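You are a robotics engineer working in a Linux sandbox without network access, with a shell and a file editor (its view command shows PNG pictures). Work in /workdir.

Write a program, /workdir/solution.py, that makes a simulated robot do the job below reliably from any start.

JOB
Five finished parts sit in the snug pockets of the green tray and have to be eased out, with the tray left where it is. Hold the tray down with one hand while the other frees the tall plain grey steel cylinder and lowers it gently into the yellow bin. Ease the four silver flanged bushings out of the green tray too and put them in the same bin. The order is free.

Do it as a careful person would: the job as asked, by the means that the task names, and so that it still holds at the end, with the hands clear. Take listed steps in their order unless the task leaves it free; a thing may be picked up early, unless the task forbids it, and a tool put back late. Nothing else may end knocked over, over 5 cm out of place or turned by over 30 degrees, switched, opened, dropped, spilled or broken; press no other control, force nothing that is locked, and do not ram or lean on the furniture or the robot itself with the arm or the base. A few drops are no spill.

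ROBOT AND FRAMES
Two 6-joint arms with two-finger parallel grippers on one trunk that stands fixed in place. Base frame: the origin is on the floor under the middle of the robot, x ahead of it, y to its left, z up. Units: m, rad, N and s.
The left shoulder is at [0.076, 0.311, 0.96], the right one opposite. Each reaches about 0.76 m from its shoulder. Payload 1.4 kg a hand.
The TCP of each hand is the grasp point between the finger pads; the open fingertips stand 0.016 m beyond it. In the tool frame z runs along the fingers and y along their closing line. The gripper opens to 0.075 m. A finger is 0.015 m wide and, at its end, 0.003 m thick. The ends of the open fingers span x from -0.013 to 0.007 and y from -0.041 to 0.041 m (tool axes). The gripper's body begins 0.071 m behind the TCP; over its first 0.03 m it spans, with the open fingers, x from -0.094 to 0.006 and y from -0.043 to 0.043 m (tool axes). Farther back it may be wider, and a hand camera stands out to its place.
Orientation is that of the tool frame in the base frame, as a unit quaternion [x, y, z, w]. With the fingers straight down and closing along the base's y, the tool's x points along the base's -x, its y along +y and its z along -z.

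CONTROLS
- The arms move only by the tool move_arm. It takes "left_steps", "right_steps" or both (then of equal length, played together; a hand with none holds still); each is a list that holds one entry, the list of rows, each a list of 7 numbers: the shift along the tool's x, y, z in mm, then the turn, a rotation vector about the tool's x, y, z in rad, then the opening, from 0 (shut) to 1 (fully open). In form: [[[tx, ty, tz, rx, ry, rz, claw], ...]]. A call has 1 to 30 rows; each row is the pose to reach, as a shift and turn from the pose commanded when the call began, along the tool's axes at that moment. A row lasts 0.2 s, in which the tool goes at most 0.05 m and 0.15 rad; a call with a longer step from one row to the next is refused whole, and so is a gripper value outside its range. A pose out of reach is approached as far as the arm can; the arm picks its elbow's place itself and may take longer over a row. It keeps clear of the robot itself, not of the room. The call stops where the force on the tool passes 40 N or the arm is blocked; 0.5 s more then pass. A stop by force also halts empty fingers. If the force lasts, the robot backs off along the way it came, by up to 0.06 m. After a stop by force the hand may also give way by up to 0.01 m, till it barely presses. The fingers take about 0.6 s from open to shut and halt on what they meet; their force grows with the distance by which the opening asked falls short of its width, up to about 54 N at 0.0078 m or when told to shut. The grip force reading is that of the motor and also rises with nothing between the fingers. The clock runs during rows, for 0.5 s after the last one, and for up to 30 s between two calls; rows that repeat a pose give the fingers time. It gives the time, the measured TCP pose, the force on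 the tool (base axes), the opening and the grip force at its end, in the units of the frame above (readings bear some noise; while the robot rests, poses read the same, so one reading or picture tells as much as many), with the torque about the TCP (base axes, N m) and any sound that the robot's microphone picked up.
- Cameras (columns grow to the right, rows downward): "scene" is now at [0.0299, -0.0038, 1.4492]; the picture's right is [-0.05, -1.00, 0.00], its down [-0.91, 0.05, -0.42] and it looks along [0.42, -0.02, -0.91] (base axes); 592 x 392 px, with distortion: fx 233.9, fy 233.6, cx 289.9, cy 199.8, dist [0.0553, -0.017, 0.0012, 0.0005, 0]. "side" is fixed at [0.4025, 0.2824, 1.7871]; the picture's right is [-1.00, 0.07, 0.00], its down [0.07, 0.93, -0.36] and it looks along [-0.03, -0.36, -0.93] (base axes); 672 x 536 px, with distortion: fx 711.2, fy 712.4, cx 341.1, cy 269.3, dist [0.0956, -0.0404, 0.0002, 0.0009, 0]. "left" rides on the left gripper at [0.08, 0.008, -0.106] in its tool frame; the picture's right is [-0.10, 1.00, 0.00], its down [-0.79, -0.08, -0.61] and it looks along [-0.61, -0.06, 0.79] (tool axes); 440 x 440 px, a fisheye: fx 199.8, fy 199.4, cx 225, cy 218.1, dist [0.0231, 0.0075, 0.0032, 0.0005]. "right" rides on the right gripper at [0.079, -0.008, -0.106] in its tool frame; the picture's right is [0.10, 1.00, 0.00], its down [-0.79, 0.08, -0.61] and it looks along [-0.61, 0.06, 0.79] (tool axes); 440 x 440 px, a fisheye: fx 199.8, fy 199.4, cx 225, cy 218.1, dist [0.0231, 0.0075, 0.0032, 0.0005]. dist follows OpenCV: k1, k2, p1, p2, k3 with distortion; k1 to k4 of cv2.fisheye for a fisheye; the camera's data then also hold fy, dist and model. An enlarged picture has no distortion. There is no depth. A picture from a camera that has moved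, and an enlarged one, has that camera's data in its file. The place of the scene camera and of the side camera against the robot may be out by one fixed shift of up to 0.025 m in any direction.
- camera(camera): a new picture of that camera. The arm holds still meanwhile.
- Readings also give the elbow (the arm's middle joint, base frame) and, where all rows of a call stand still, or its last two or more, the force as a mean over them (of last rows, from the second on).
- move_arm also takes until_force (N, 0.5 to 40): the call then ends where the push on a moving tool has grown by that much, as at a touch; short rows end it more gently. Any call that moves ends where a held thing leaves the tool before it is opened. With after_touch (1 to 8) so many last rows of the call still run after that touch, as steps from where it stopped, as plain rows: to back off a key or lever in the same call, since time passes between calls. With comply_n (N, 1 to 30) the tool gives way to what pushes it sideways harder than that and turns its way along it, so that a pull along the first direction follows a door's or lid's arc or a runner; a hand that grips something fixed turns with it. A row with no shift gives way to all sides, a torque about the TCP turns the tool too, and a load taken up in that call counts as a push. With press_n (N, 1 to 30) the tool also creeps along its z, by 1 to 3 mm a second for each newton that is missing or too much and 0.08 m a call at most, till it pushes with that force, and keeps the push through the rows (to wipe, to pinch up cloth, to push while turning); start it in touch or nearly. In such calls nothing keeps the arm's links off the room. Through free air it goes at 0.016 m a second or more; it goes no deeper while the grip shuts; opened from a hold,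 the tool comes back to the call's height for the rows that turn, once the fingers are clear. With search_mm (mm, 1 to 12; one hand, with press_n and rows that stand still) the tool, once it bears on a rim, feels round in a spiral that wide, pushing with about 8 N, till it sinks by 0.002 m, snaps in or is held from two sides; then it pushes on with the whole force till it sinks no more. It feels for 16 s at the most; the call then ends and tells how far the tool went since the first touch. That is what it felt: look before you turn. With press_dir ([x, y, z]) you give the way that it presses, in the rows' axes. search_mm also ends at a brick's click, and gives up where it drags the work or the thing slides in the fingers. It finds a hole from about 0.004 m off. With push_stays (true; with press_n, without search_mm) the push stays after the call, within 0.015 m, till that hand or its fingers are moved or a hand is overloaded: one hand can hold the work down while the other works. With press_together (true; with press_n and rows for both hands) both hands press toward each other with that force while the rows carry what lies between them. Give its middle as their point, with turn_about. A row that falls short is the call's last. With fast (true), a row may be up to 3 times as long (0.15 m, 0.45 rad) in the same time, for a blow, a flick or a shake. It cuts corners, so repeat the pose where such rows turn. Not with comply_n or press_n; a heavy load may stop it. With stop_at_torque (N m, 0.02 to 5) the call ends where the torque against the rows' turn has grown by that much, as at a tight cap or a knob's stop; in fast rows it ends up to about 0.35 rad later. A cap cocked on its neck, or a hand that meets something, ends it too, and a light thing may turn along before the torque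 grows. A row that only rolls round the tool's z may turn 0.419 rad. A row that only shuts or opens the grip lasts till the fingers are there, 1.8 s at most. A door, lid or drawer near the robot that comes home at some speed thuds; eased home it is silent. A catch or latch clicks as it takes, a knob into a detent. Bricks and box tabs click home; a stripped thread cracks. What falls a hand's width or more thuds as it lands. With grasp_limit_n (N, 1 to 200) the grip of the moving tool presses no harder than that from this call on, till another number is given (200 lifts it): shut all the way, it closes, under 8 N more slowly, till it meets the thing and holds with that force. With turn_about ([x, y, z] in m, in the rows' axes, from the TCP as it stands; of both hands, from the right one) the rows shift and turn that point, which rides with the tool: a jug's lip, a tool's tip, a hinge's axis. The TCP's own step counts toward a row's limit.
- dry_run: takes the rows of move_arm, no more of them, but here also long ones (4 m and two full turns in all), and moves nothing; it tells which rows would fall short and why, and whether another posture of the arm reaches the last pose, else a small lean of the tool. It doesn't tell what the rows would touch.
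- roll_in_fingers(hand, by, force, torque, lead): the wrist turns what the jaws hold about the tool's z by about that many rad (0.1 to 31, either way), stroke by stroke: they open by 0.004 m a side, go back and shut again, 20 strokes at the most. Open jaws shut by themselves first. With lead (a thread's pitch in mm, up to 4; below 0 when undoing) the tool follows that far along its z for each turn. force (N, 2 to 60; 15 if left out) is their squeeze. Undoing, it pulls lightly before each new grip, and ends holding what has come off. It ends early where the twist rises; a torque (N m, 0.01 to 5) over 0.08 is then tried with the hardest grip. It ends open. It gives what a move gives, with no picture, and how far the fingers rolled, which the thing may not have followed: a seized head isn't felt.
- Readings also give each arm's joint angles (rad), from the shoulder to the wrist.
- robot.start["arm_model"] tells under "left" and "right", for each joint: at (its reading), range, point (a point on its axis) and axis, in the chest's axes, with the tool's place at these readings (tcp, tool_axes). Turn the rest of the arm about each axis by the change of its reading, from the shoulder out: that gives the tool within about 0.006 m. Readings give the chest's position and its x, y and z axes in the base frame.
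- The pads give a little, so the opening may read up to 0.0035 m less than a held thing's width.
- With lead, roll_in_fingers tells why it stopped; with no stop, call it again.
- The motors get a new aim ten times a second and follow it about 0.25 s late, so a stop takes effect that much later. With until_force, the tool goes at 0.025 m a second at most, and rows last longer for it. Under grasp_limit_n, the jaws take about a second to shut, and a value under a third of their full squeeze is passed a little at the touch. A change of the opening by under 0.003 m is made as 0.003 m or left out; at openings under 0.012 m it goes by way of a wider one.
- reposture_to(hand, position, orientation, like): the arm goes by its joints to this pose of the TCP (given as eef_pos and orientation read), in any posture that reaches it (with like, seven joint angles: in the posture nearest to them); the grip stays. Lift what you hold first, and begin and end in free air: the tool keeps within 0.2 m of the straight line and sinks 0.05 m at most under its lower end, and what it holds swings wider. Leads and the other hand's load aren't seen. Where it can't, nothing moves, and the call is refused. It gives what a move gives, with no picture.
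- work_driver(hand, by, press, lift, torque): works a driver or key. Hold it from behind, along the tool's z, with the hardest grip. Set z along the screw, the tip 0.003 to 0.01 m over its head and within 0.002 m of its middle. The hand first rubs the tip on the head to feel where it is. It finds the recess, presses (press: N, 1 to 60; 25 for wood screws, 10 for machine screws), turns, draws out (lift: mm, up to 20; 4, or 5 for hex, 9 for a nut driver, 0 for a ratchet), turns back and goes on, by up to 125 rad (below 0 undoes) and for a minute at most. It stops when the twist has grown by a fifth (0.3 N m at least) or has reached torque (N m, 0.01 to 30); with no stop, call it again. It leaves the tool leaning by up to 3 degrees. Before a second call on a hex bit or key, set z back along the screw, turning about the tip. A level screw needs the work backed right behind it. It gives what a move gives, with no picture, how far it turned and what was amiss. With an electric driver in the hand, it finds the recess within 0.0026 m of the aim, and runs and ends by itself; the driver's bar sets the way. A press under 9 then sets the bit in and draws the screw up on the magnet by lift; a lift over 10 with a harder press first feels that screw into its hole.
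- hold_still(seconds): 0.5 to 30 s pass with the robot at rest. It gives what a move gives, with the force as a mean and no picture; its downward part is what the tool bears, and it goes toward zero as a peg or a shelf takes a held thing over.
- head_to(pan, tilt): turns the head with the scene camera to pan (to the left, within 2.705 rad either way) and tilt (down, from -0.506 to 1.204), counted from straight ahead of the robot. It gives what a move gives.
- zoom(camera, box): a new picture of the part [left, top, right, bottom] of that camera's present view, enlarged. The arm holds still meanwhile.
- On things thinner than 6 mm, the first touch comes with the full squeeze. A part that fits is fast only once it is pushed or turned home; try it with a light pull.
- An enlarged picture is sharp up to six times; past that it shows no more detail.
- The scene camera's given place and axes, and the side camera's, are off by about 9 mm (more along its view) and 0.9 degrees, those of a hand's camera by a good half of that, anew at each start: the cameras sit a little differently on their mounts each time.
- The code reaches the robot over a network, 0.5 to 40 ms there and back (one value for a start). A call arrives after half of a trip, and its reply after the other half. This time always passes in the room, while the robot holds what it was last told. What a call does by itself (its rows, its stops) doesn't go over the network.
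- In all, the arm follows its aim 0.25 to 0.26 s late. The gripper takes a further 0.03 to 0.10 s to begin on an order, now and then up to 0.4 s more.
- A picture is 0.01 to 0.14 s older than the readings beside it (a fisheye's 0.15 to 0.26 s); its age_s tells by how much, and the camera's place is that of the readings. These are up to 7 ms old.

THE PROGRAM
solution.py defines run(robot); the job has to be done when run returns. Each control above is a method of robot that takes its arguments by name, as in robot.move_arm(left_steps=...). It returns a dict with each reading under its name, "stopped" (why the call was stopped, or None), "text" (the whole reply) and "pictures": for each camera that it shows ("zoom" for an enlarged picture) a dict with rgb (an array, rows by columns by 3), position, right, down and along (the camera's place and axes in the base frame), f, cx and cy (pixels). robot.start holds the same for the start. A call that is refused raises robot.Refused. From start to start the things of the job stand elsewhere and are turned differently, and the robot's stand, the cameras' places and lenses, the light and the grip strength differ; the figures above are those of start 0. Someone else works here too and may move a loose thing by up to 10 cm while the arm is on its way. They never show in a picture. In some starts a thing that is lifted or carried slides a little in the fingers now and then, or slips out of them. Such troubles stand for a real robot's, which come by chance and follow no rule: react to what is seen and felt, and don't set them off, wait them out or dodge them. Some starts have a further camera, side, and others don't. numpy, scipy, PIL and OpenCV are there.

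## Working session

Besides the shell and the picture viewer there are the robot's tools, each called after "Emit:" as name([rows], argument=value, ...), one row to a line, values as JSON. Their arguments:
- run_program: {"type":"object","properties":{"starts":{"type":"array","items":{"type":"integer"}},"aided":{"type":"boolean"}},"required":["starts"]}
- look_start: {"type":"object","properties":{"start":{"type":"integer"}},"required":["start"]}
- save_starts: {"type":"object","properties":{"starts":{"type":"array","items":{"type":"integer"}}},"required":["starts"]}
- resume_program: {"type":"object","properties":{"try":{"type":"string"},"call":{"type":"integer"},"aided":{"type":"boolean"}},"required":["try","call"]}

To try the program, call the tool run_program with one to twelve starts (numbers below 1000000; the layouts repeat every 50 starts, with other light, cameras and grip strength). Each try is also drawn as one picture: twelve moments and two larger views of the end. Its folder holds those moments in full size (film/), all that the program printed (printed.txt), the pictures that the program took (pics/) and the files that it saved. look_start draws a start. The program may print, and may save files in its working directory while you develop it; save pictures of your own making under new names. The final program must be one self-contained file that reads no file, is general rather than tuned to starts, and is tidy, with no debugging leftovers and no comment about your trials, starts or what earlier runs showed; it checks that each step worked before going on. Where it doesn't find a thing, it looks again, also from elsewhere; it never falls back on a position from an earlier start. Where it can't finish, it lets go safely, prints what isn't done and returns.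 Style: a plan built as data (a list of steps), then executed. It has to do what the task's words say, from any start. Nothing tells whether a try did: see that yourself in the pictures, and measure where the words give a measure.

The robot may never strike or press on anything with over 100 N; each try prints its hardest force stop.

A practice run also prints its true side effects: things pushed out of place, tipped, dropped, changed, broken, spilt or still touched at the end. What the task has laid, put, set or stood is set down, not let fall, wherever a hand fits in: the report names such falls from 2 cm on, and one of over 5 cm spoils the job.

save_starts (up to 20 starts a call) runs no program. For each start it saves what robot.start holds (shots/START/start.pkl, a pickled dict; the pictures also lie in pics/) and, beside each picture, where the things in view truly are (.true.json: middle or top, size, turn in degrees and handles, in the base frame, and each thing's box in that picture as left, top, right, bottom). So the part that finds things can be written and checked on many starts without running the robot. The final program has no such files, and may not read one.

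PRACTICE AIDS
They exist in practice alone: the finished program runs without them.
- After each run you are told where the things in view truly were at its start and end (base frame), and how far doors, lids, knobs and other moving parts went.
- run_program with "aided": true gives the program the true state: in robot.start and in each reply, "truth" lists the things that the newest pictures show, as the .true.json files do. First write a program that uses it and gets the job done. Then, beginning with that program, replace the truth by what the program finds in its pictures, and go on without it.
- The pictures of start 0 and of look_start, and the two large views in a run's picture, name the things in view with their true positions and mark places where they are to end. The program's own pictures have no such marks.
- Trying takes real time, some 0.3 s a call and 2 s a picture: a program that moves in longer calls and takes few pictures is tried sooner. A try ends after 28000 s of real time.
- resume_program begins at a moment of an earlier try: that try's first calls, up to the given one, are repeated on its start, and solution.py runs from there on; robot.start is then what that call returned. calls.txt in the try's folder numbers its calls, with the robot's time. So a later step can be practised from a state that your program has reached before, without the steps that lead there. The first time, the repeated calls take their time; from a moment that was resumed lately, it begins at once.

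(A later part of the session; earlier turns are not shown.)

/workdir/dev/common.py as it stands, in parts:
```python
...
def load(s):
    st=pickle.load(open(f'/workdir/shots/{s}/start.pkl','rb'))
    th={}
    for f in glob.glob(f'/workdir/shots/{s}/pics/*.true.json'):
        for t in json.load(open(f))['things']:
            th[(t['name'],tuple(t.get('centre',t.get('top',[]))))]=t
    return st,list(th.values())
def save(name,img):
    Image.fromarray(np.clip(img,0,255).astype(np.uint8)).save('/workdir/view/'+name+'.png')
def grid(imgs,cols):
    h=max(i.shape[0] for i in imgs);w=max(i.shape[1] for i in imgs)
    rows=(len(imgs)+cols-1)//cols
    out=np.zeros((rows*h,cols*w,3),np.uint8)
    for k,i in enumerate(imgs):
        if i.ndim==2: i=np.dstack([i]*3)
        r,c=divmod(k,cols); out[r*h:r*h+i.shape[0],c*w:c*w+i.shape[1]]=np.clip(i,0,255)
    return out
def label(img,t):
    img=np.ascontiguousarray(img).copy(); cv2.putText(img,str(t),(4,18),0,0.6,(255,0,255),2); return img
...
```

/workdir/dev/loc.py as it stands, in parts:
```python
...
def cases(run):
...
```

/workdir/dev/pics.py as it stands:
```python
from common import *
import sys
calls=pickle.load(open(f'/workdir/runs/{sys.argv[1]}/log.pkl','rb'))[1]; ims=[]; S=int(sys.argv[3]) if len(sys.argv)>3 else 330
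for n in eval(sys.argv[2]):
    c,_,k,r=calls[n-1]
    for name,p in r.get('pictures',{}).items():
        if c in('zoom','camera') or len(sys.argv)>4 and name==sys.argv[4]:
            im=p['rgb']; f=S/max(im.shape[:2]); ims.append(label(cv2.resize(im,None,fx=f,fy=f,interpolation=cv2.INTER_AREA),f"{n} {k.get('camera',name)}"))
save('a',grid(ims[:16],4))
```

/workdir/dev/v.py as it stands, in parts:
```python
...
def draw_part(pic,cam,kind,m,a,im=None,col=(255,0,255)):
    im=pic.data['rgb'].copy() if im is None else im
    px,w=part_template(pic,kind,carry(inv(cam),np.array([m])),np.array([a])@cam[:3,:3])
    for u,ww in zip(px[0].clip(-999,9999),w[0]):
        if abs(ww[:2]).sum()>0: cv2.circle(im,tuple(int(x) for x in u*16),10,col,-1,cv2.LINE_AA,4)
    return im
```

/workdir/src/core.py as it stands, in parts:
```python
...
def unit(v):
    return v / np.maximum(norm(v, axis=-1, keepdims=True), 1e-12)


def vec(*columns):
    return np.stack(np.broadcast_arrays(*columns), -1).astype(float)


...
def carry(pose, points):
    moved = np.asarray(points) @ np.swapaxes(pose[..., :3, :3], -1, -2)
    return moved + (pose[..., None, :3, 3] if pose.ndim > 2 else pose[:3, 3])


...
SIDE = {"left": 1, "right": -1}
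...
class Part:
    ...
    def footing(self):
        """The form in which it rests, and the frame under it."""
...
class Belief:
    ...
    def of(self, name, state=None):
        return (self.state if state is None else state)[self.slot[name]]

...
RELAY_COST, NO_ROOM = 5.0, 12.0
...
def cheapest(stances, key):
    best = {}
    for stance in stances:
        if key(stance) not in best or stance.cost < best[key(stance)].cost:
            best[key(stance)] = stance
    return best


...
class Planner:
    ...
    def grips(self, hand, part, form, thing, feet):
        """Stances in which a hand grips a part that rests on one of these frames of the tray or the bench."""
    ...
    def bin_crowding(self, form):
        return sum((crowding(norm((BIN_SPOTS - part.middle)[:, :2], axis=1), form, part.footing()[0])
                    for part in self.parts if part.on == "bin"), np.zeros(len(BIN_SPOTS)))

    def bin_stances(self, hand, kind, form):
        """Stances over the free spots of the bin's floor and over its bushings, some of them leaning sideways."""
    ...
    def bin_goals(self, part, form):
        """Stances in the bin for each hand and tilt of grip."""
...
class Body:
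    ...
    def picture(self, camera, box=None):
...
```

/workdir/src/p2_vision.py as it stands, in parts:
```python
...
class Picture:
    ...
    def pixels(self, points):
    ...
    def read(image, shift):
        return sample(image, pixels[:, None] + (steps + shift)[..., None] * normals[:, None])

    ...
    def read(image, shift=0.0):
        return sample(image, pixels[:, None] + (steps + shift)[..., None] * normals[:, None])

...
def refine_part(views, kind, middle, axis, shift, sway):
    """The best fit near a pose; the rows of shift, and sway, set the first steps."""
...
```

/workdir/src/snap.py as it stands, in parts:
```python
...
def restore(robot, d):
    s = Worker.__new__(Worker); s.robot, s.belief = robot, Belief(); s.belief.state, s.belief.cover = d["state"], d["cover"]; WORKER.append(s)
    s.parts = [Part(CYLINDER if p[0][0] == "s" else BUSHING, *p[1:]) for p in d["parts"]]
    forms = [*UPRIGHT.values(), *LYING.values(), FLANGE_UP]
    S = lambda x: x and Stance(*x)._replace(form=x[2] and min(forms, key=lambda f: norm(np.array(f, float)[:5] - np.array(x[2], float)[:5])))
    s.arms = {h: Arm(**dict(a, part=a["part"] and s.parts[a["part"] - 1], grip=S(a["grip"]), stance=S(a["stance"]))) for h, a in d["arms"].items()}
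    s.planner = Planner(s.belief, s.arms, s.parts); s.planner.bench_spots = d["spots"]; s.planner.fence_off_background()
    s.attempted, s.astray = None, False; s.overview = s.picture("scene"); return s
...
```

```bash
cd /workdir/src; tail -c +28001 p5_work.py; echo ------; cat debug.py; echo -----; cat snap.py; echo -----; cat topple.py; echo -----; cat drops.py; echo -----; cat ../dev/mk.py; echo ----; cat ../dev/v.py; cat ../dev/lg.sh
```

```text
------


# ---- DEBUG
import pickle, time, traceback, copy
np.set_printoptions(precision=1, suppress=True, linewidth=220)
LOG, CALLS, SEEN = [], [], []
def D(*a): LOG.append(f"{len(CALLS):3d} " + " ".join(str(x) for x in a))
def wrap(cls, name):
    def deco(f):
        old = getattr(cls, name); setattr(cls, name, lambda self, *a, **k: f(old, self, *a, **k))
    return deco
@wrap(Body, "call")
def _(old, s, control, **k):
    r = old(s, control, **k); CALLS.append((control, "", k, r))
    if r.get("stopped") or any("reach" in x for x in r) or "sound" in r["text"] or "heard" in r["text"]: D("!!", r["text"][:1500] if r.get("stopped") else [(a, b) for a, b in r.items() if not a.startswith(("left_", "right_", "text", "pict", "chest", "head", "truth"))])
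    if "truth" in r and control in ("camera", "zoom"):
        now = {}
        for t in r["truth"]:
            if t["name"] in ("steel blank", "flanged bushing", "parts bin") or t["name"] == "pocket tray" and t["size"][1] > .1:
                key = (t["name"][:3], tuple(t["centre"]), t.get("yaw") if t["name"][0] == "p" else None, t.get("tilt"))
                if key not in s.__dict__.setdefault("_t", set()): s._t.add(key); D("   TRUTH", key)
    return r
@wrap(Body, "slide")
def _(old, s, hand, pose, pace, **k):
    old(s, hand, pose, pace, **k); r = CALLS[-1][3]
    D("  slide", hand, "z %.1f" % ((pose[2, 3] - s.belief.thing("bench")[2, 3]) * 1000), "err", (s.tool(hand)[:3, 3] - pose[:3, 3]) * 1000, "defl", ((angles(hand, s.arms[hand].aim) - s.arms[hand].joints) * 1000).round(), "F", r[hand + "_contact_force"], "gap", s.arms[hand].gap)
@wrap(Body, "travel")
def _(old, s, hand, q, **k):
    old(s, hand, q, **k); D(" travel", hand, "t", CALLS[-1][3]["t"], "err", (s.tool(hand)[:3, 3] - s.belief.tool(hand, q)[:3, 3]) * 1000, "gap", s.arms[hand].gap)
@wrap(Belief, "learn")
def _(old, s, picture, name, sighting, **k):
    c0 = inv(s.thing(name)) @ s.camera(picture); t0 = s.thing(name); ok = old(s, picture, name, sighting, **k); c1 = inv(s.thing(name)) @ s.camera(picture)
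    m = inv(picture.mount) if picture.mount is not None else np.eye(4)
    D("   learn", picture.camera, name, ok, sighting.matched, "%.2f" % sighting.share, "news", ((inv(sighting.pose) @ m)[:3, 3] - (c0 @ m)[:3, 3]) * 1000, "left", ((inv(sighting.pose) @ m)[:3, 3] - (c1 @ m)[:3, 3]) * 1000, "thing", (s.thing(name)[:3, 3] - t0[:3, 3]) * 1000)
    return ok
@wrap(Body, "observe")
def _(old, s, picture, name, *a, **k):
    e = s.expected(picture, name); ok = old(s, picture, name, *a, **k)
    if not ok: D("   NOT SEEN", picture.camera, name)
    SEEN.append(dict(call=picture.n, name=name, ok=ok, before=e, after=s.expected(picture, name), screens=picture.screens, world=s.belief.camera(picture), mount=picture.mount, bench=s.belief.thing("bench"),
                     parts=[(p.kind.name, p.on, *s.planner.place(p)) for p in s.parts]))
    return ok
@wrap(Body, "picture")
def _(old, s, *a, **k):
    p = old(s, *a, **k); p.n = len(CALLS); return p
@wrap(Planner, "route")
def _(old, s, part, *a):
    t0 = time.process_time(); out = old(s, part, *a)
    D("ROUTE", part.kind.name, part.on, *[f"| {x.hand} {x.thing} {x.spot * 1000} tilt {np.degrees(x.tilt):.0f} side {np.degrees(x.pose[2, 1]):.0f} cost {x.cost:.1f}" for x in out or [] if x], "%.1fs" % (time.process_time() - t0))
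    return out
@wrap(Worker, "release")
def _(old, s, x):
    p = s.arms[x.hand].part; old(s, x)
    D("PUT", p.kind.name, f"{x.hand} {x.thing} {x.spot * 1000} tilt {np.degrees(x.tilt):.0f} lean {np.degrees(np.arccos(min(1, (x.pose @ inv(grip_pose(x.form, 0, x.tilt)))[2, 2]))):.0f} cost {x.cost:.1f} margin {x.margin * 1000:.1f} believed", p.middle * 1000)
LOC = []
_refine = refine_part
def refine_part(views, *a):
    out = _refine(views, *a); D("   refine", len(views), "%.2f" % out[0], out[1] * 1000, (out[2] * 100).round())
    if not LOC or LOC[-1]["views"][-1][0] != views[-1][0].n:
        s = WORKER[0]; LOC.append(dict(views=[(p.n, c, p.screens) for p, c in views], kind=a[0].name, tray=s.belief.thing("tray"), bin=s.belief.thing("bin"), parts=[(p.kind.name, p.on, *s.planner.place(p), p.lost) for p in s.parts]))
    return out
WORKER = []
@wrap(Body, "__init__")
def _(old, s, r): old(s, r); WORKER.append(s)
@wrap(Planner, "lay")
def _(old, s, p, m, a): old(s, p, m, a); D("FOUND", p.kind.name, p.on, m * 1000, p.middle * 1000, "tilt %.0f" % np.degrees(np.arccos(a[2])), "tray", s.belief.thing("tray")[:3, 3] * 1000)
_init = Setback.__init__
def _i(s, *a): D("SETBACK", *a); _init(s, *a)
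Setback.__init__ = _i
_run = run
def run(robot):
    try: _run(robot)
    except Exception: D(traceback.format_exc()); print(traceback.format_exc()[-200:])
    open("dbg.txt", "w").write("\n".join(LOG) + "\n"); pickle.dump((robot.start, CALLS), open("log.pkl", "wb")); pickle.dump(SEEN, open("seen.pkl", "wb")); pickle.dump(LOC, open("loc.pkl", "wb")); pickle.dump(SNAPS, open("snaps.pkl", "wb"))
-----

def snapshot(s):
    S = lambda x: x and tuple(tuple(v) if i == 2 and v else v for i, v in enumerate(x))
    return copy.deepcopy(dict(state=s.belief.state, cover=s.belief.cover, spots=s.planner.bench_spots,
        parts=[(p.kind.name, p.on, p.middle, p.axis, p.seated, p.lost) for p in s.parts],
        arms={h: dict(vars(a), part=a.part and s.parts.index(a.part) + 1, grip=S(a.grip), stance=S(a.stance)) for h, a in s.arms.items()}))
def restore(robot, d):
    s = Worker.__new__(Worker); s.robot, s.belief = robot, Belief(); s.belief.state, s.belief.cover = d["state"], d["cover"]; WORKER.append(s)
    s.parts = [Part(CYLINDER if p[0][0] == "s" else BUSHING, *p[1:]) for p in d["parts"]]
    forms = [*UPRIGHT.values(), *LYING.values(), FLANGE_UP]
    S = lambda x: x and Stance(*x)._replace(form=x[2] and min(forms, key=lambda f: norm(np.array(f, float)[:5] - np.array(x[2], float)[:5])))
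    s.arms = {h: Arm(**dict(a, part=a["part"] and s.parts[a["part"] - 1], grip=S(a["grip"]), stance=S(a["stance"]))) for h, a in d["arms"].items()}
    s.planner = Planner(s.belief, s.arms, s.parts); s.planner.bench_spots = d["spots"]; s.planner.fence_off_background()
    s.attempted, s.astray = None, False; s.overview = s.picture("scene"); return s
SNAPS = []
@wrap(Body, "call")
def _(old, s, *a, **k): SNAPS.append(snapshot(s)); return old(s, *a, **k)
-----

DICE = np.random.default_rng(); DROPS = {}
@wrap(Worker, "pick")
def _(old, s, part, x):
    old(s, part, x); DROPS[part] = n = DROPS.get(part, 0) + 1
    if n == 1:
        h = x.hand; a, b = s.tool(h)[:3, 3], s.belief.thing("bin")[:3, 3]
        for k in range(3000):
            p = a + (b - a) * DICE.random() + DICE.normal(0, .02, 3); p[2] = .715 + DICE.uniform(.06, .09)
            tilt = x.tilt + DICE.choice([-1, 1]) * DICE.uniform(1.1 - k / 6000, 1.4)
            q = s.belief.joints(h, frame(p, attitude(s.planner.bearing(h, "bench", p) + DICE.normal(0, .5), tilt)))
            if in_range(q) and s.planner.room(h, q, .06, s.planner.solids(), True, True).min() > .012: break
        else: return
        s.travel(h, q); D("INJECT", p, tilt - x.tilt); s.arms[h].load = 0; s.arms[h].part = None; s.arms[h].opening = .075
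        s.slide(h, raised(s.tool(h), .05), STEADY); s.arms[h].part = part; s.set_fingers(h, 0.0, 3)
-----

DICE = np.random.default_rng(); DROPS = {}
@wrap(Worker, "pick")
def _(old, s, part, x):
    old(s, part, x); DROPS[part] = n = DROPS.get(part, 0) + 1
    if n == 1 or n == 2 and DICE.random() < .3:
        h = x.hand; d = DICE.normal(0, .012 if DICE.random() < .5 else .03, 3) * [1, 1, 0]
        T = frame(d) @ s.tool(h)
        if s.planner.room(h, s.belief.joints(h, T), .06, s.planner.solids(), True, True).min() > .005 and in_range(s.belief.joints(h, T)): s.slide(h, T, STEADY)
        D("INJECT"); s.set_fingers(h, x.form.opening, 3); s.slide(h, raised(s.tool(h), .03), STEADY); s.set_fingers(h, 0.0, 3)
-----
# mk.py RUN CALL 'code using w' : builds a solution that goes on from that call
import sys,os,pickle,base64,copy,textwrap,subprocess
run,n,code=sys.argv[1],int(sys.argv[2]),sys.argv[3]; d=f'/workdir/runs/{run}'
if os.path.exists(d+'/snaps.pkl'): snap=pickle.load(open(d+'/snaps.pkl','rb'))[n]
elif os.path.exists(f'/tmp/{run}_{n}.pkl'): snap=pickle.load(open(f'/tmp/{run}_{n}.pkl','rb'))
else:
    from replay import replay
    G,w=replay(run,n); exec(open('../src/snap.py').read().split('def restore')[0]); snap=snapshot(w); pickle.dump(snap,open(f'/tmp/{run}_{n}.pkl','wb'))
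open('../src/exp.py','w').write(f'\nimport base64\ndef _run(robot):\n    w = restore(robot, pickle.loads(base64.b64decode({base64.b64encode(pickle.dumps(snap))!r})))\n'+textwrap.indent(code,'    ')+'\n')
subprocess.run(['bash','../src/build.sh','exp.py'])
----
# usage: v.py RUN filter-expression [cols] : overlays of observe() calls
from common import *
import sys,time
exec(open('../src/core.py').read())
np.set_printoptions(precision=1,suppress=True,linewidth=200)
def draw(pic,name,CT,S=1):
    im=cv2.resize(pic.data['rgb'],None,fx=S,fy=S,interpolation=cv2.INTER_CUBIC)
    e=LOOKS[name].edges(pic,CT,3)[0]; u=pic.pixels(carry(CT,e.points)); m=((u-e.targets)*e.normals).sum(1); v=pic.shows(carry(CT,e.points))
    for a,w,mm,vv in zip(u.clip(-999,9999),e.weights,m,v): cv2.circle(im,tuple(int(x) for x in ((a+.5)*S-.5)*16),18,(0,0,255) if not vv else (0,255,255) if w>.3 and abs(mm)<.9 else (255,0,0),-1,cv2.LINE_AA,4)
    return im
def runlog(run):
    d=glob.glob(f'/workdir/runs/{run}')[0]
    return pickle.load(open(d+'/log.pkl','rb'))[1],pickle.load(open(d+'/seen.pkl','rb'))
def pic_of(calls,n,screens=None):
    c,_,k,r=calls[n-1]; p=Picture(k['camera'],list(r['pictures'].values())[0])
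    if screens is not None: p.screens=np.c_[screens[0],screens[1]] if isinstance(screens,tuple) else screens
    return p
if __name__=='__main__':
    calls,seen=runlog(sys.argv[1]); ims=[]
    for e in seen:
        p=pic_of(calls,e['call'],e['screens'])
        if eval(sys.argv[2],dict(e,cam=p.camera)):
            try: im=draw(p,e['name'],e['after'])
            except Exception: im=p.data['rgb']
            ims.append(label(im,f"{e['call']} {p.camera} {e['ok']}"))
    save('a',grid(ims[:12],int(sys.argv[3]) if len(sys.argv)>3 else 4))
def draw_part(pic,cam,kind,m,a,im=None,col=(255,0,255)):
    im=pic.data['rgb'].copy() if im is None else im
    px,w=part_template(pic,kind,carry(inv(cam),np.array([m])),np.array([a])@cam[:3,:3])
    for u,ww in zip(px[0].clip(-999,9999),w[0]):
        if abs(ww[:2]).sum()>0: cv2.circle(im,tuple(int(x) for x in u*16),10,col,-1,cv2.LINE_AA,4)
    return im
grep "^ *[0-9]\+ \|^stopped\|Error" /workdir/runs/$1/dbg.txt | grep -v "${2:-learn\|NOT SEEN\|TRUTH}" | cut -c1-${3:-200}
```

```bash
cd /workdir/dev; ls ../runs | tail -8; cat loc.py; echo ----; cat loc3.py; echo ----; grep -n "INJECT\|FOUND\|SETBACK\|ROUTE\|PUT" ../runs/032*114/dbg.txt | cut -c1-230 | head -70
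```

```text
029_start66
029_start69
029_start76
030_start60
031_start60
032_start101
032_start107
032_start114
from v import *
def cases(run):
    d=f'/workdir/runs/{run}'; calls=pickle.load(open(d+'/log.pkl','rb'))[1]; out=[]
    for e in pickle.load(open(d+'/loc.pkl','rb')):
        views=[(pic_of(calls,n,s),c) for n,c,s in e['views']]; kind=CYLINDER if e['kind'][0]=='s' else BUSHING
        th={}
        for n in [e['views'][0][0]-1]+[v[0] for v in e['views']]:
            for t in calls[n-1][3].get('truth',[]): th[t['name'],tuple(t.get('centre',()))]=t
        th=list(th.values()); t=thing(th,'pocket tray'); T=frame([*t['centre'][:2],.715],rz(np.radians(t['yaw'])))
        if (inv(T)@e['tray'])[0,0]<0: T=T@frame(rotation=rz(np.pi))
        M=e['tray']@inv(T); others=[p[2] for p in e['parts'] if not p[4]]
        c=[(carry(M,t['centre']),t.get('tilt')) for t in th if t['name']==('steel blank' if kind is CYLINDER else 'flanged bushing')]
        m,tilt=max(c,key=lambda x:norm(others-x[0],axis=1).min())
        out.append(dict(e,run=run,n=e['views'][0][0],views=views,kind=kind,true=m,tilt=tilt))
    return out
if __name__=='__main__':
    ims=[]
    for run in sys.argv[1:]:
        L=open(f'/workdir/runs/{run}/dbg.txt').read().split('\n')
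        for c in cases(run):
            if len(c['views'])<2: continue
            f=next((l for l in L if 'FOUND' in l and int(l.split()[0])>c['n']),'')
            sc=[l.split()[3] for l in L if 'refine' in l and l.split()[0]==f.split()[0]]
            print(run,c['n'],'true',(c['true']*1000).round(),c['tilt'],'|',f[9:].split('tray [')[0] if 0 else f[9:-28],sc)
            ims+=[label(cv2.resize(p.data['rgb'],(250,250),interpolation=cv2.INTER_AREA),c['n']) for p,_ in (c['views']+c['views'][-1:])[:3]]
    save('a',grid(ims,6))
----
from loc import *
for run in sys.argv[1:]:
    for c in cases(run):
        if len(c['views'])<2: continue
        h=refine_part(c['views'],c['kind'],c['true'],UP,.004*np.eye(3),.3)
        print(run,c['n'],c['kind'].name[0],c['tilt'],'%.2f'%h.score,(h.middle-c['true'])*1000,['%.2f'%likeness([v],c['kind'],h.middle[None],h.axis[None])[0] for v in c['views']])
----
22: 27 ROUTE steel cylinder tray | left tray [-75.8 -25.2   4. ] tilt 25 side 0 cost 2.2 | right tray [ 75.8 -25.2   4. ] tilt 48 side 0 cost 1.8 | right bin [ 0.  82.5  4. ] tilt 48 side 0 cost 4.4 5.5s
50: 57 INJECT [ 0.5 -0.1  0.8] -1.313497139875643
52: 61 SETBACK the steel cylinder slipped out of the right hand
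80: 82 FOUND steel cylinder bench [ 473.  -141.8  737.5] [ 473.  -141.8   22.7] tilt 90 tray [529.2 122.1 714.8]
83: 83 ROUTE steel cylinder bench | right bench [ 473.  -141.9    0.2] tilt 0 side 0 cost 0.8 | right bin [ 41.  -16.5   4. ] tilt 0 side 0 cost 1.1 7.1s
118:115 PUT steel cylinder right bin [ 41.  -16.5   4. ] tilt 0 lean 0 cost 0.9 margin 7.0 believed [ 41.5 -14.2  26.5]
125:116 SETBACK the bin has been moved
128:117 ROUTE flanged bushing tray | left tray [-75.8 -25.2   4. ] tilt 25 side -19 cost 2.8 | right tray [25.2 25.2  4. ] tilt 40 side 0 cost 2.3 | right bin [ 0.  49.5  4. ] tilt 40 side 0 cost 2.5 7.4s
155:145 INJECT [ 0.5 -0.1  0.8] -1.0071295432596064
157:149 SETBACK the flanged bushing slipped out of the right hand
189:172 FOUND flanged bushing bench [ 501.1 -153.5  730.3] [ 501.1 -153.5   14. ] tilt 2 tray [529.6 122.2 716.4]
192:173 ROUTE flanged bushing bench | right bench [ 501.6 -153.4    1. ] tilt 0 side -2 cost 0.4 | right bin [ 0.  82.5  4. ] tilt 0 side 0 cost 1.5 4.3s
228:207 PUT flanged bushing right bin [ 0.  82.5  4. ] tilt 0 lean 0 cost 1.5 margin 7.7 believed [-0.4 82.4 17. ]
233:208 ROUTE flanged bushing tray | left tray [-75.8 -25.2   4. ] tilt 52 side -45 cost 5.0 | right tray [-25.2 -25.2   4. ] tilt 40 side 0 cost 2.3 | right bin [-41.  33.   4.] tilt 40 side 20 cost 4.2 7.7s
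259:237 INJECT [ 0.5 -0.1  0.8] -0.8483409787861257
261:241 SETBACK the flanged bushing slipped out of the right hand
286:264 FOUND flanged bushing bench [378.4 -37.5 728.3] [378.4 -37.5  12.6] tilt 178 tray [529.4 122.2 715.7]
289:265 ROUTE flanged bushing bench | right bench [378.5 -37.9  -0.4] tilt 30 side -1 cost 0.5 | right bin [ 20.5 -82.5   4. ] tilt 30 side 10 cost 7.0 3.3s
328:298 PUT flanged bushing right bin [ 20.5 -82.5   4. ] tilt 30 lean 10 cost 7.0 margin 1.5 believed [ 18.2 -82.4  17. ]
332:299 ROUTE flanged bushing tray | left tray [-75.8 -25.2   4. ] tilt 45 side -31 cost 4.6 | right tray [-25.2  25.2   4. ] tilt 48 side 0 cost 2.8 | right bin [-41.   16.5   4. ] tilt 48 side 20 cost 4.6 6.6s
359:328 INJECT [ 0.5 -0.1  0.8] -0.9867237819516367
361:332 SETBACK the flanged bushing slipped out of the right hand
438:383 FOUND flanged bushing bench [ 487.2 -101.   733.6] [ 487.2 -101.    18.3] tilt 114 tray [530.  121.9 715.3]
441:384 ROUTE flanged bushing bench 2.5s
442:384 ROUTE flanged bushing tray | right tray [ 75.8 -25.2   4. ] tilt 25 side 19 cost 2.1 | left tray [-75.8  25.2   4. ] tilt 20 side 0 cost 1.6 | left bench [465.5 -24.8   0. ] tilt 20 side 0 cost 9.8 4.4s
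464:410 INJECT [0.5 0.2 0.8] 0.963812629231682
466:414 SETBACK the flanged bushing slipped out of the left hand
625:474 SETBACK the flanged bushing is not to be seen
794:538 SETBACK the flanged bushing is not to be seen
949:588 SETBACK the flanged bushing is not to be seen
1117:648 SETBACK the flanged bushing is not to be seen
1272:702 SETBACK the flanged bushing is not to be seen
1294:714 FOUND flanged bushing bench [603.9 178.3 737. ] [603.9 178.3  21.7] tilt 22 tray [531.2 124.6 715.3]
1297:715 ROUTE flanged bushing bench 2.4s
1298:715 ROUTE flanged bushing bench | left bench [599.1 178.2   9.7] tilt 48 side -1 cost 0.5 | left bench [480.8 -27.5   0. ] tilt 48 side 0 cost 10.7 2.7s
1329:741 PUT flanged bushing left bench [480.8 -27.5   0. ] tilt 48 lean 0 cost 10.7 margin 12.2 believed [483.8 -29.1  13. ]
1333:742 ROUTE flanged bushing bench 2.3s
1334:742 ROUTE flanged bushing bench | right bench [483.8 -29.1   0. ] tilt 30 side 0 cost 0.7 | right bin [-41.  -49.5   4. ] tilt 30 side 20 cost 3.6 2.7s
1367:775 PUT flanged bushing right bin [-41.  -49.5   4. ] tilt 30 lean 21 cost 3.6 margin 2.5 believed [-42.7 -49.7  17. ]
1371:776 ROUTE flanged bushing bench 1.9s
1372:776 SETBACK no hand can take a part on toward the bin
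1463:842 FOUND flanged bushing bench [488.4 -99.1 733. ] [488.4 -99.1  17.7] tilt 111 tray [531.5 124.7 715.3]
1466:843 ROUTE flanged bushing bench 1.7s
1467:843 SETBACK no hand can take a part on toward the bin
1554:904 FOUND flanged bushing bench [488.  -98.8 733.2] [488.  -98.8  17.9] tilt 112 tray [531.5 124.7 715.3]
1557:905 ROUTE flanged bushing bench 2.1s
1558:905 SETBACK no hand can take a part on toward the bin
1586:924 FOUND flanged bushing bench [ 489.4 -101.2  732.1] [ 489.4 -101.2   16.8] tilt 113 tray [531.7 124.9 715.3]
1589:925 ROUTE flanged bushing bench 2.6s
1590:925 SETBACK no hand can take a part on toward the bin
1677:985 FOUND flanged bushing bench [488.3 -98.2 733.4] [488.3 -98.2  18.1] tilt 111 tray [531.8 125.1 715.3]
1680:986 ROUTE flanged bushing bench 2.5s
1681:986 SETBACK no hand can take a part on toward the bin
1766:1044 FOUND flanged bushing bench [488.  -98.8 733.7] [488.  -98.8  18.4] tilt 111 tray [531.8 125.1 715.3]
1769:1045 ROUTE flanged bushing bench 2.6s
1770:1045 SETBACK no hand can take a part on toward the bin
1833:1094 FOUND flanged bushing bench [489.3 -97.5 730. ] [489.3 -97.5  14.7] tilt 33 tray [531.4 125.6 715.3]
1836:1095 ROUTE flanged bushing bench | right bench [ 491.2 -104.3    3.8] tilt 40 side -1 cost 0.5 | right bin [-41.  33.   4.] tilt 40 side 20 cost 4.2 2.8s
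1870:1128 PUT flanged bushing right bin [-41.  33.   4.] tilt 40 lean 23 cost 4.2 margin 0.4 believed [-42.9  32.2  17. ]
```

```bash
cd /workdir/dev; cat > off.py <<'EOF'
# offline planner on a snapshot: from off import *; w = worker(run, call)
from v import *
import copy
WORKER=[]
exec(open('../src/snap.py').read().split('SNAPS = []')[0].replace('; s.overview = s.picture("scene")',''))
def worker(run,n):
    return restore(None,pickle.load(open(glob.glob(f'/workdir/runs/{run}')[0]+'/snaps.pkl','rb'))[n])
def show(x): return x and f"{x.hand} {x.thing} {x.spot*1000} tilt {np.degrees(x.tilt):.0f} cost {x.cost:.1f} margin {x.margin*1000:.1f}"
EOF
cat > /tmp/a.py <<'EOF'
from off import *
w=worker('032_start114',384); P=w.planner
for p in w.parts: print(p.kind.name,p.on,p.middle*1000,p.axis,p.lost)
print(w.belief.of('bin')*1000, w.belief.of('tray')*1000)
p=[p for p in w.parts if p.on=='bench'][0]
form,foot=p.footing(); print(form, foot[:3,3]*1000)
for h in SIDE:
    g=cheapest(P.grips(h,p,form,p.on,foot[None]),grasp); print([show(x) for x in g.values()])
print('goals',[show(x) for x in cheapest(P.bin_goals(p,form),grasp).values()])
print((P.bin_crowding(form)<NO_ROOM).reshape(5,11)*1)
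for h in SIDE: print(h,[show(x) for x in cheapest(P.bin_stances(h,p.kind,form),spot_of).values()])
EOF
cp /tmp/a.py a_.py; python a_.py; python pics.py 032_start114 "[104,108,110,116,383]" 330
```

```text
steel cylinder bin [ 41.5 -14.2  26.5] [-1. -0.  0.] False
flanged bushing tray [-75.8  25.2  17. ] [0. 0. 1.] False
flanged bushing bin [ 18.2 -82.4  17. ] [ 0.  0. -1.] False
flanged bushing bench [ 487.2 -101.    18.3] [-0.1  0.9 -0.4] False
flanged bushing bin [-0.4 82.4 17. ] [0. 0. 1.] False
[ 487.  -319.8 3076.3] [  530.    121.9 -1573.9]
Form(radius=0.026, height=0.042, width=0.044, opening=0.06, tips=0.011, lean=0.72, lying=True) [ 489.6 -119.3    2.4]
['left bench [ 489.6 -119.3    2.4] tilt 20 cost 1.3 margin 12.0', 'left bench [ 489.6 -119.3    2.4] tilt 10 cost 1.3 margin 4.4', 'left bench [ 489.6 -119.3    2.4] tilt 0 cost 2.4 margin 2.1', 'left bench [ 489.6 -119.3    2.4] tilt 30 cost 3.9 margin -0.5']
['right bench [ 489.6 -119.3    2.4] tilt 30 cost 0.4 margin 13.8', 'right bench [ 489.6 -119.3    2.4] tilt 20 cost 0.5 margin 14.1', 'right bench [ 489.6 -119.3    2.4] tilt 40 cost 0.5 margin 13.4', 'right bench [ 489.6 -119.3    2.4] tilt 48 cost 0.7 margin 12.9', 'right bench [ 489.6 -119.3    2.4] tilt 10 cost 0.8 margin 7.4', 'right bench [ 489.6 -119.3    2.4] tilt 55 cost 1.0 margin 12.5', 'right bench [ 489.6 -119.3    2.4] tilt 0 cost 1.1 margin 6.9', 'right bench [ 489.6 -119.3    2.4] tilt -10 cost 2.3 margin 4.5', 'right bench [ 489.6 -119.3    2.4] tilt -20 cost 5.2 margin 1.5']
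goals []
[[1 1 1 1 1 1 1 1 0 0 0]
 [0 0 0 0 0 0 1 1 0 0 0]
 [0 0 0 0 0 0 0 0 0 0 0]
 [0 0 0 0 0 0 0 0 0 0 0]
 [0 0 0 0 0 0 0 0 0 0 0]]
left []
right ['right bin [-41. -66.   4.] tilt 40 cost 4.7 margin -0.8']
```

```bash
cd /workdir/dev; sed -n 83,128p ../runs/032_start114/dbg.txt | cut -c1-200
```

```text
 83 ROUTE steel cylinder bench | right bench [ 473.  -141.9    0.2] tilt 0 side 0 cost 0.8 | right bin [ 41.  -16.5   4. ] tilt 0 side 0 cost 1.1 7.1s
 86    learn scene tray True 188 0.99 news [ 8.4 -1.4 -4.3] left [ 8.3 -1.3 -4.2] thing [ 0. -0.  0.]
 86    learn scene bin True 77 0.99 news [ 5.5  2.9 -2.5] left [ 5.5  2.9 -2.5] thing [0. 0. 0.]
 87  travel right t 180.8 err [-0.8 -1.5  0.2] gap 0.0749
 88    learn scene tray True 188 0.99 news [ 7.6 -1.5 -4.1] left [ 7.5 -1.4 -4.1] thing [0. 0. 0.]
 88    learn scene bin True 36 0.95 news [ 2.6  0.  -1.2] left [ 2.6  0.  -1.2] thing [-0. -0.  0.]
 89    learn right tray True 69 0.66 news [ 0.8 -1.7 -0.7] left [ 0.5  0.  -0.8] thing [ 0.   0.  -0.1]
 90   slide right z 94.2 err [0.1 0.4 1.5] defl [ 1.  3.  2. -3. -4. -2.] F [1.0, 0.8, -1.1] gap 0.0749
 91   slide right z 69.2 err [-0.4 -1.3  0.5] defl [ 3.  5. -7.  3. -1. -0.] F [2.0, 1.7, -1.3] gap 0.0749
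 92    learn right tray True 68 0.62 news [-0.2 -2.1  0.4] left [ 0.1 -0.8  0.2] thing [ 0.   0.  -0.2]
 93   slide right z 29.2 err [-1.7 -0.3  0. ] defl [-1.  0. -1. -6.  0. -2.] F [-3.0, -2.1, -0.1] gap 0.0749
 94   slide right z 29.2 err [-0.   0.7  0.3] defl [-2. -1.  4. -3.  1. -5.] F [-7.1, -4.5, 1.8] gap 0.0749
 96   slide right z 94.2 err [-1.4 -0.5 -2.7] defl [ -1. -43. -21.   6. -28.   0.] F [-4.2, -1.6, -8.7] gap 0.0445
 97    TRUTH ('ste', (0.461, -0.141, 0.798), None, 90)
 97    learn scene tray True 188 0.99 news [ 8.2 -1.4 -4.4] left [ 8.1 -1.3 -4.4] thing [ 0. -0.  0.]
 97    learn scene bin True 40 1.00 news [ 1.2 -2.9 -2. ] left [ 1.2 -2.9 -2. ] thing [0. 0. 0.]
 99  travel right t 213.6 err [-2.9  0.4 -1. ] gap 0.0445
100    TRUTH ('ste', (0.458, -0.298, 0.884), None, 90)
100    learn scene tray True 188 0.99 news [ 8.7 -0.7 -4. ] left [ 8.6 -0.7 -3.9] thing [ 0. -0.  0.]
100    learn scene bin True 119 0.93 news [ 0.2  1.2 -0.4] left [ 0.2  1.2 -0.4] thing [-0.  0.  0.]
101    learn right bin True 117 0.91 news [-4.5 -2.3 -1.4] left [-0.  -0.5 -0.1] thing [-0.3  0.1 -0.2]
102   slide right z 178.0 err [-5.8  1.1 -3.4] defl [ -1. -32. -39.  40.   0.   1.] F [-5.6, 0.9, -8.4] gap 0.0445
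103   slide right z 113.0 err [ 1.4 -0.1 10.4] defl [  0. -13.  -9.  27.   4.   2.] F [-4.1, 0.3, -4.9] gap 0.0442
104    TRUTH ('ste', (0.458, -0.3, 0.833), None, 119)
104    TRUTH ('par', (0.49, -0.32, 0.777), 174.0, 0)
104    learn right bin True 112 0.86 news [-4.3  0.8  0.7] left [-0.5 -0.1  0.2] thing [-0.2  0.1  0.6]
105   slide right z 113.0 err [ 0.7 -1.3  0.4] defl [  4. -36. -11.  39.   4.  -0.] F [-5.8, -0.2, -10.6] gap 0.0442
106   slide right z 61.0 err [ 0.2 -0.8  1.6] defl [  2. -29. -16.  41.   4.   1.] F [-4.4, 0.3, -6.6] gap 0.0442
107    TRUTH ('ste', (0.452, -0.3, 0.772), None, 119)
107    TRUTH ('par', (0.484, -0.319, 0.777), 175.0, 0)
107    learn right bin True 112 0.94 news [-6.5 -0.4 -1. ] left [-0.5 -0.9 -0.3] thing [-0.5  0.   1.7]
108   slide right z 61.0 err [ 1.5 -1.8 -0.6] defl [  4. -37. -11.  47.   5.  -1.] F [2.5, -1.0, -7.8] gap 0.0442
109   slide right z 47.0 err [ 0.1 -1.8  0.2] defl [  4. -30. -19.  49.   5.   3.] F [-2.6, -0.7, -6.7] gap 0.0442
110   slide right z 37.0 err [-1.1 -2.1  6.2] defl [  5. -19. -13.  26.   5.   2.] F [5.0, -0.6, -6.2] gap 0.0442
115   slide right z 178.0 err [-0.5 -0.7 -2.5] defl [ 3. -5. -2.  1. -2. -1.] F [-7.2, -0.2, -1.1] gap 0.0602
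115 PUT steel cylinder right bin [ 41.  -16.5   4. ] tilt 0 lean 0 cost 0.9 margin 7.0 believed [ 41.5 -14.2  26.5]
116    TRUTH ('ste', (0.443, -0.301, 0.742), None, 90)
116    TRUTH ('par', (0.475, -0.318, 0.777), 176.0, 0)
116    learn scene tray True 188 0.99 news [ 8.2 -1.9 -4.8] left [ 8.1 -1.8 -4.7] thing [ 0. -0.  0.]
116    learn scene bin False 118 0.94 news [-34.6 -16.9   3.2] left [-34.6 -16.9   3.2] thing [0. 0. 0.]
116    learn scene bin False 118 0.94 news [-34.6 -16.9   3.2] left [-34.6 -16.9   3.2] thing [0. 0. 0.]
116    learn scene bin True 118 0.94 news [-3.2  3.7  3.2] left [-2.5  4.3  3.1] thing [-0.1  0.1 -0. ]
116 SETBACK the bin has been moved
117    learn scene tray True 189 1.00 news [ 7.1 -1.6 -5. ] left [ 7.1 -1.6 -4.9] thing [ 0. -0.  0.]
117    learn scene bin True 118 0.94 news [1.3 3.4 0.7] left [1.3 3.4 0.7] thing [-0.  -0.1  0. ]
117 ROUTE flanged bushing tray | left tray [-75.8 -25.2   4. ] tilt 25 side -19 cost 2.8 | right tray [25.2 25.2  4. ] tilt 40 side 0 cost 2.3 | right bin [ 0.  49.5  4. ] tilt 40 side 0 cost 2.5 7.4s
```

View /workdir/view/a.png

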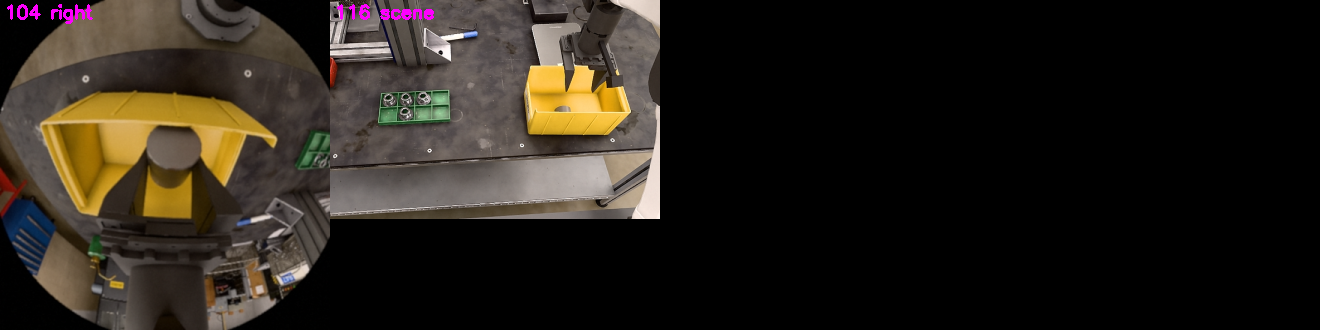

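```bash
cd /workdir/dev; cat > loc4.py <<'EOF'
from loc import *
# every locate view of these runs: score at the best pose near the truth, and the best found by search
ims=[]
run=sys.argv[1]; lo,hi=int(sys.argv[2]),int(sys.argv[3])
AX=unit(np.random.default_rng(1).normal(size=(6,3)))
done=set()
for c in cases(run):
    n=c['views'][-1][0]
    if not lo<=c['n']<=hi: continue
    for k,v in enumerate(c['views']):
        key=v[0].data['rgb'].tobytes()[:3000]
        if key in done: continue
        done.add(key)
        px=v[0].pixels(carry(inv(v[1]),c['true']))
        if not ((px>0)&(px<np.array(v[0].rgb.shape[1::-1]))).all(): continue
        t=np.radians(c['tilt']); 
        h=max((refine_part([v],c['kind'],c['true'],vec(np.sin(t)*np.cos(a),np.sin(t)*np.sin(a),np.cos(t)),.003*np.eye(3),.2) for a in np.arange(0,6.2,1.05)),key=lambda h:h.score)
        print(c['n'],k,v[0].camera,c['tilt'],'%.2f'%h.score,(h.middle-c['true'])*1000,h.axis*100)
        ims.append(label(cv2.resize(draw_part(v[0],v[1],c['kind'],h.middle,h.axis),(330,330),interpolation=cv2.INTER_AREA),f"{c['n']}.{k} {h.score:.2f}"))
save('a',grid(ims[:12],4))
EOF
python loc4.py 032_start114 330 384; sed -n 361,440p ../runs/032_start114/dbg.txt | grep refine | sort -k1,1n -k4,4r | awk '!s[$1" "$3]++'
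```

```text
341 0 scene 112 0.44 [ -3.5   4.5 -12.4] [ 20.7  30.1 -93.1]
341 1 left 112 0.58 [ 3.6 -0.1 -0.5] [-12.3  91.7 -37.8]
341 2 right 112 0.48 [ 8.5  5.2 -5.3] [-13.3  93.8 -31.9]
357 0 left 112 0.59 [2.7 1.5 0.5] [-10.9  91.5 -38.7]
357 1 left 112 0.59 [2.8 1.1 0.2] [-13.6  90.8 -39.5]
357 2 right 112 0.58 [ 3.9  5.3 -6.1] [-16.5  90.5 -39.3]
362 0 right 112 0.46 [ 7.   2.2 -6.6] [-19.2  89.1 -41.2]
362 1 left 112 0.60 [3.  0.8 0.2] [-11.4  90.8 -40.4]
362 2 right 112 0.46 [ 4.4  1.7 -3.8] [-21.9  89.4 -39. ]
341    refine 1 0.43 [470.1 -95.1 735.7] [  5.  34. -94.]
353    refine 3 0.37 [484.5 -99.9 730.1] [-14.  14.  98.]
363    refine 1 0.53 [ 483.  -106.1  735.5] [  7. -91. -40.]
373    refine 1 0.43 [486.  -99.4 735.8] [-16.  94. -31.]
373    refine 3 0.39 [ 496.4 -112.7  725.2] [ 56. -40. -73.]
383    refine 3 0.48 [ 487.2 -101.   733.6] [-12.  91. -40.]
```

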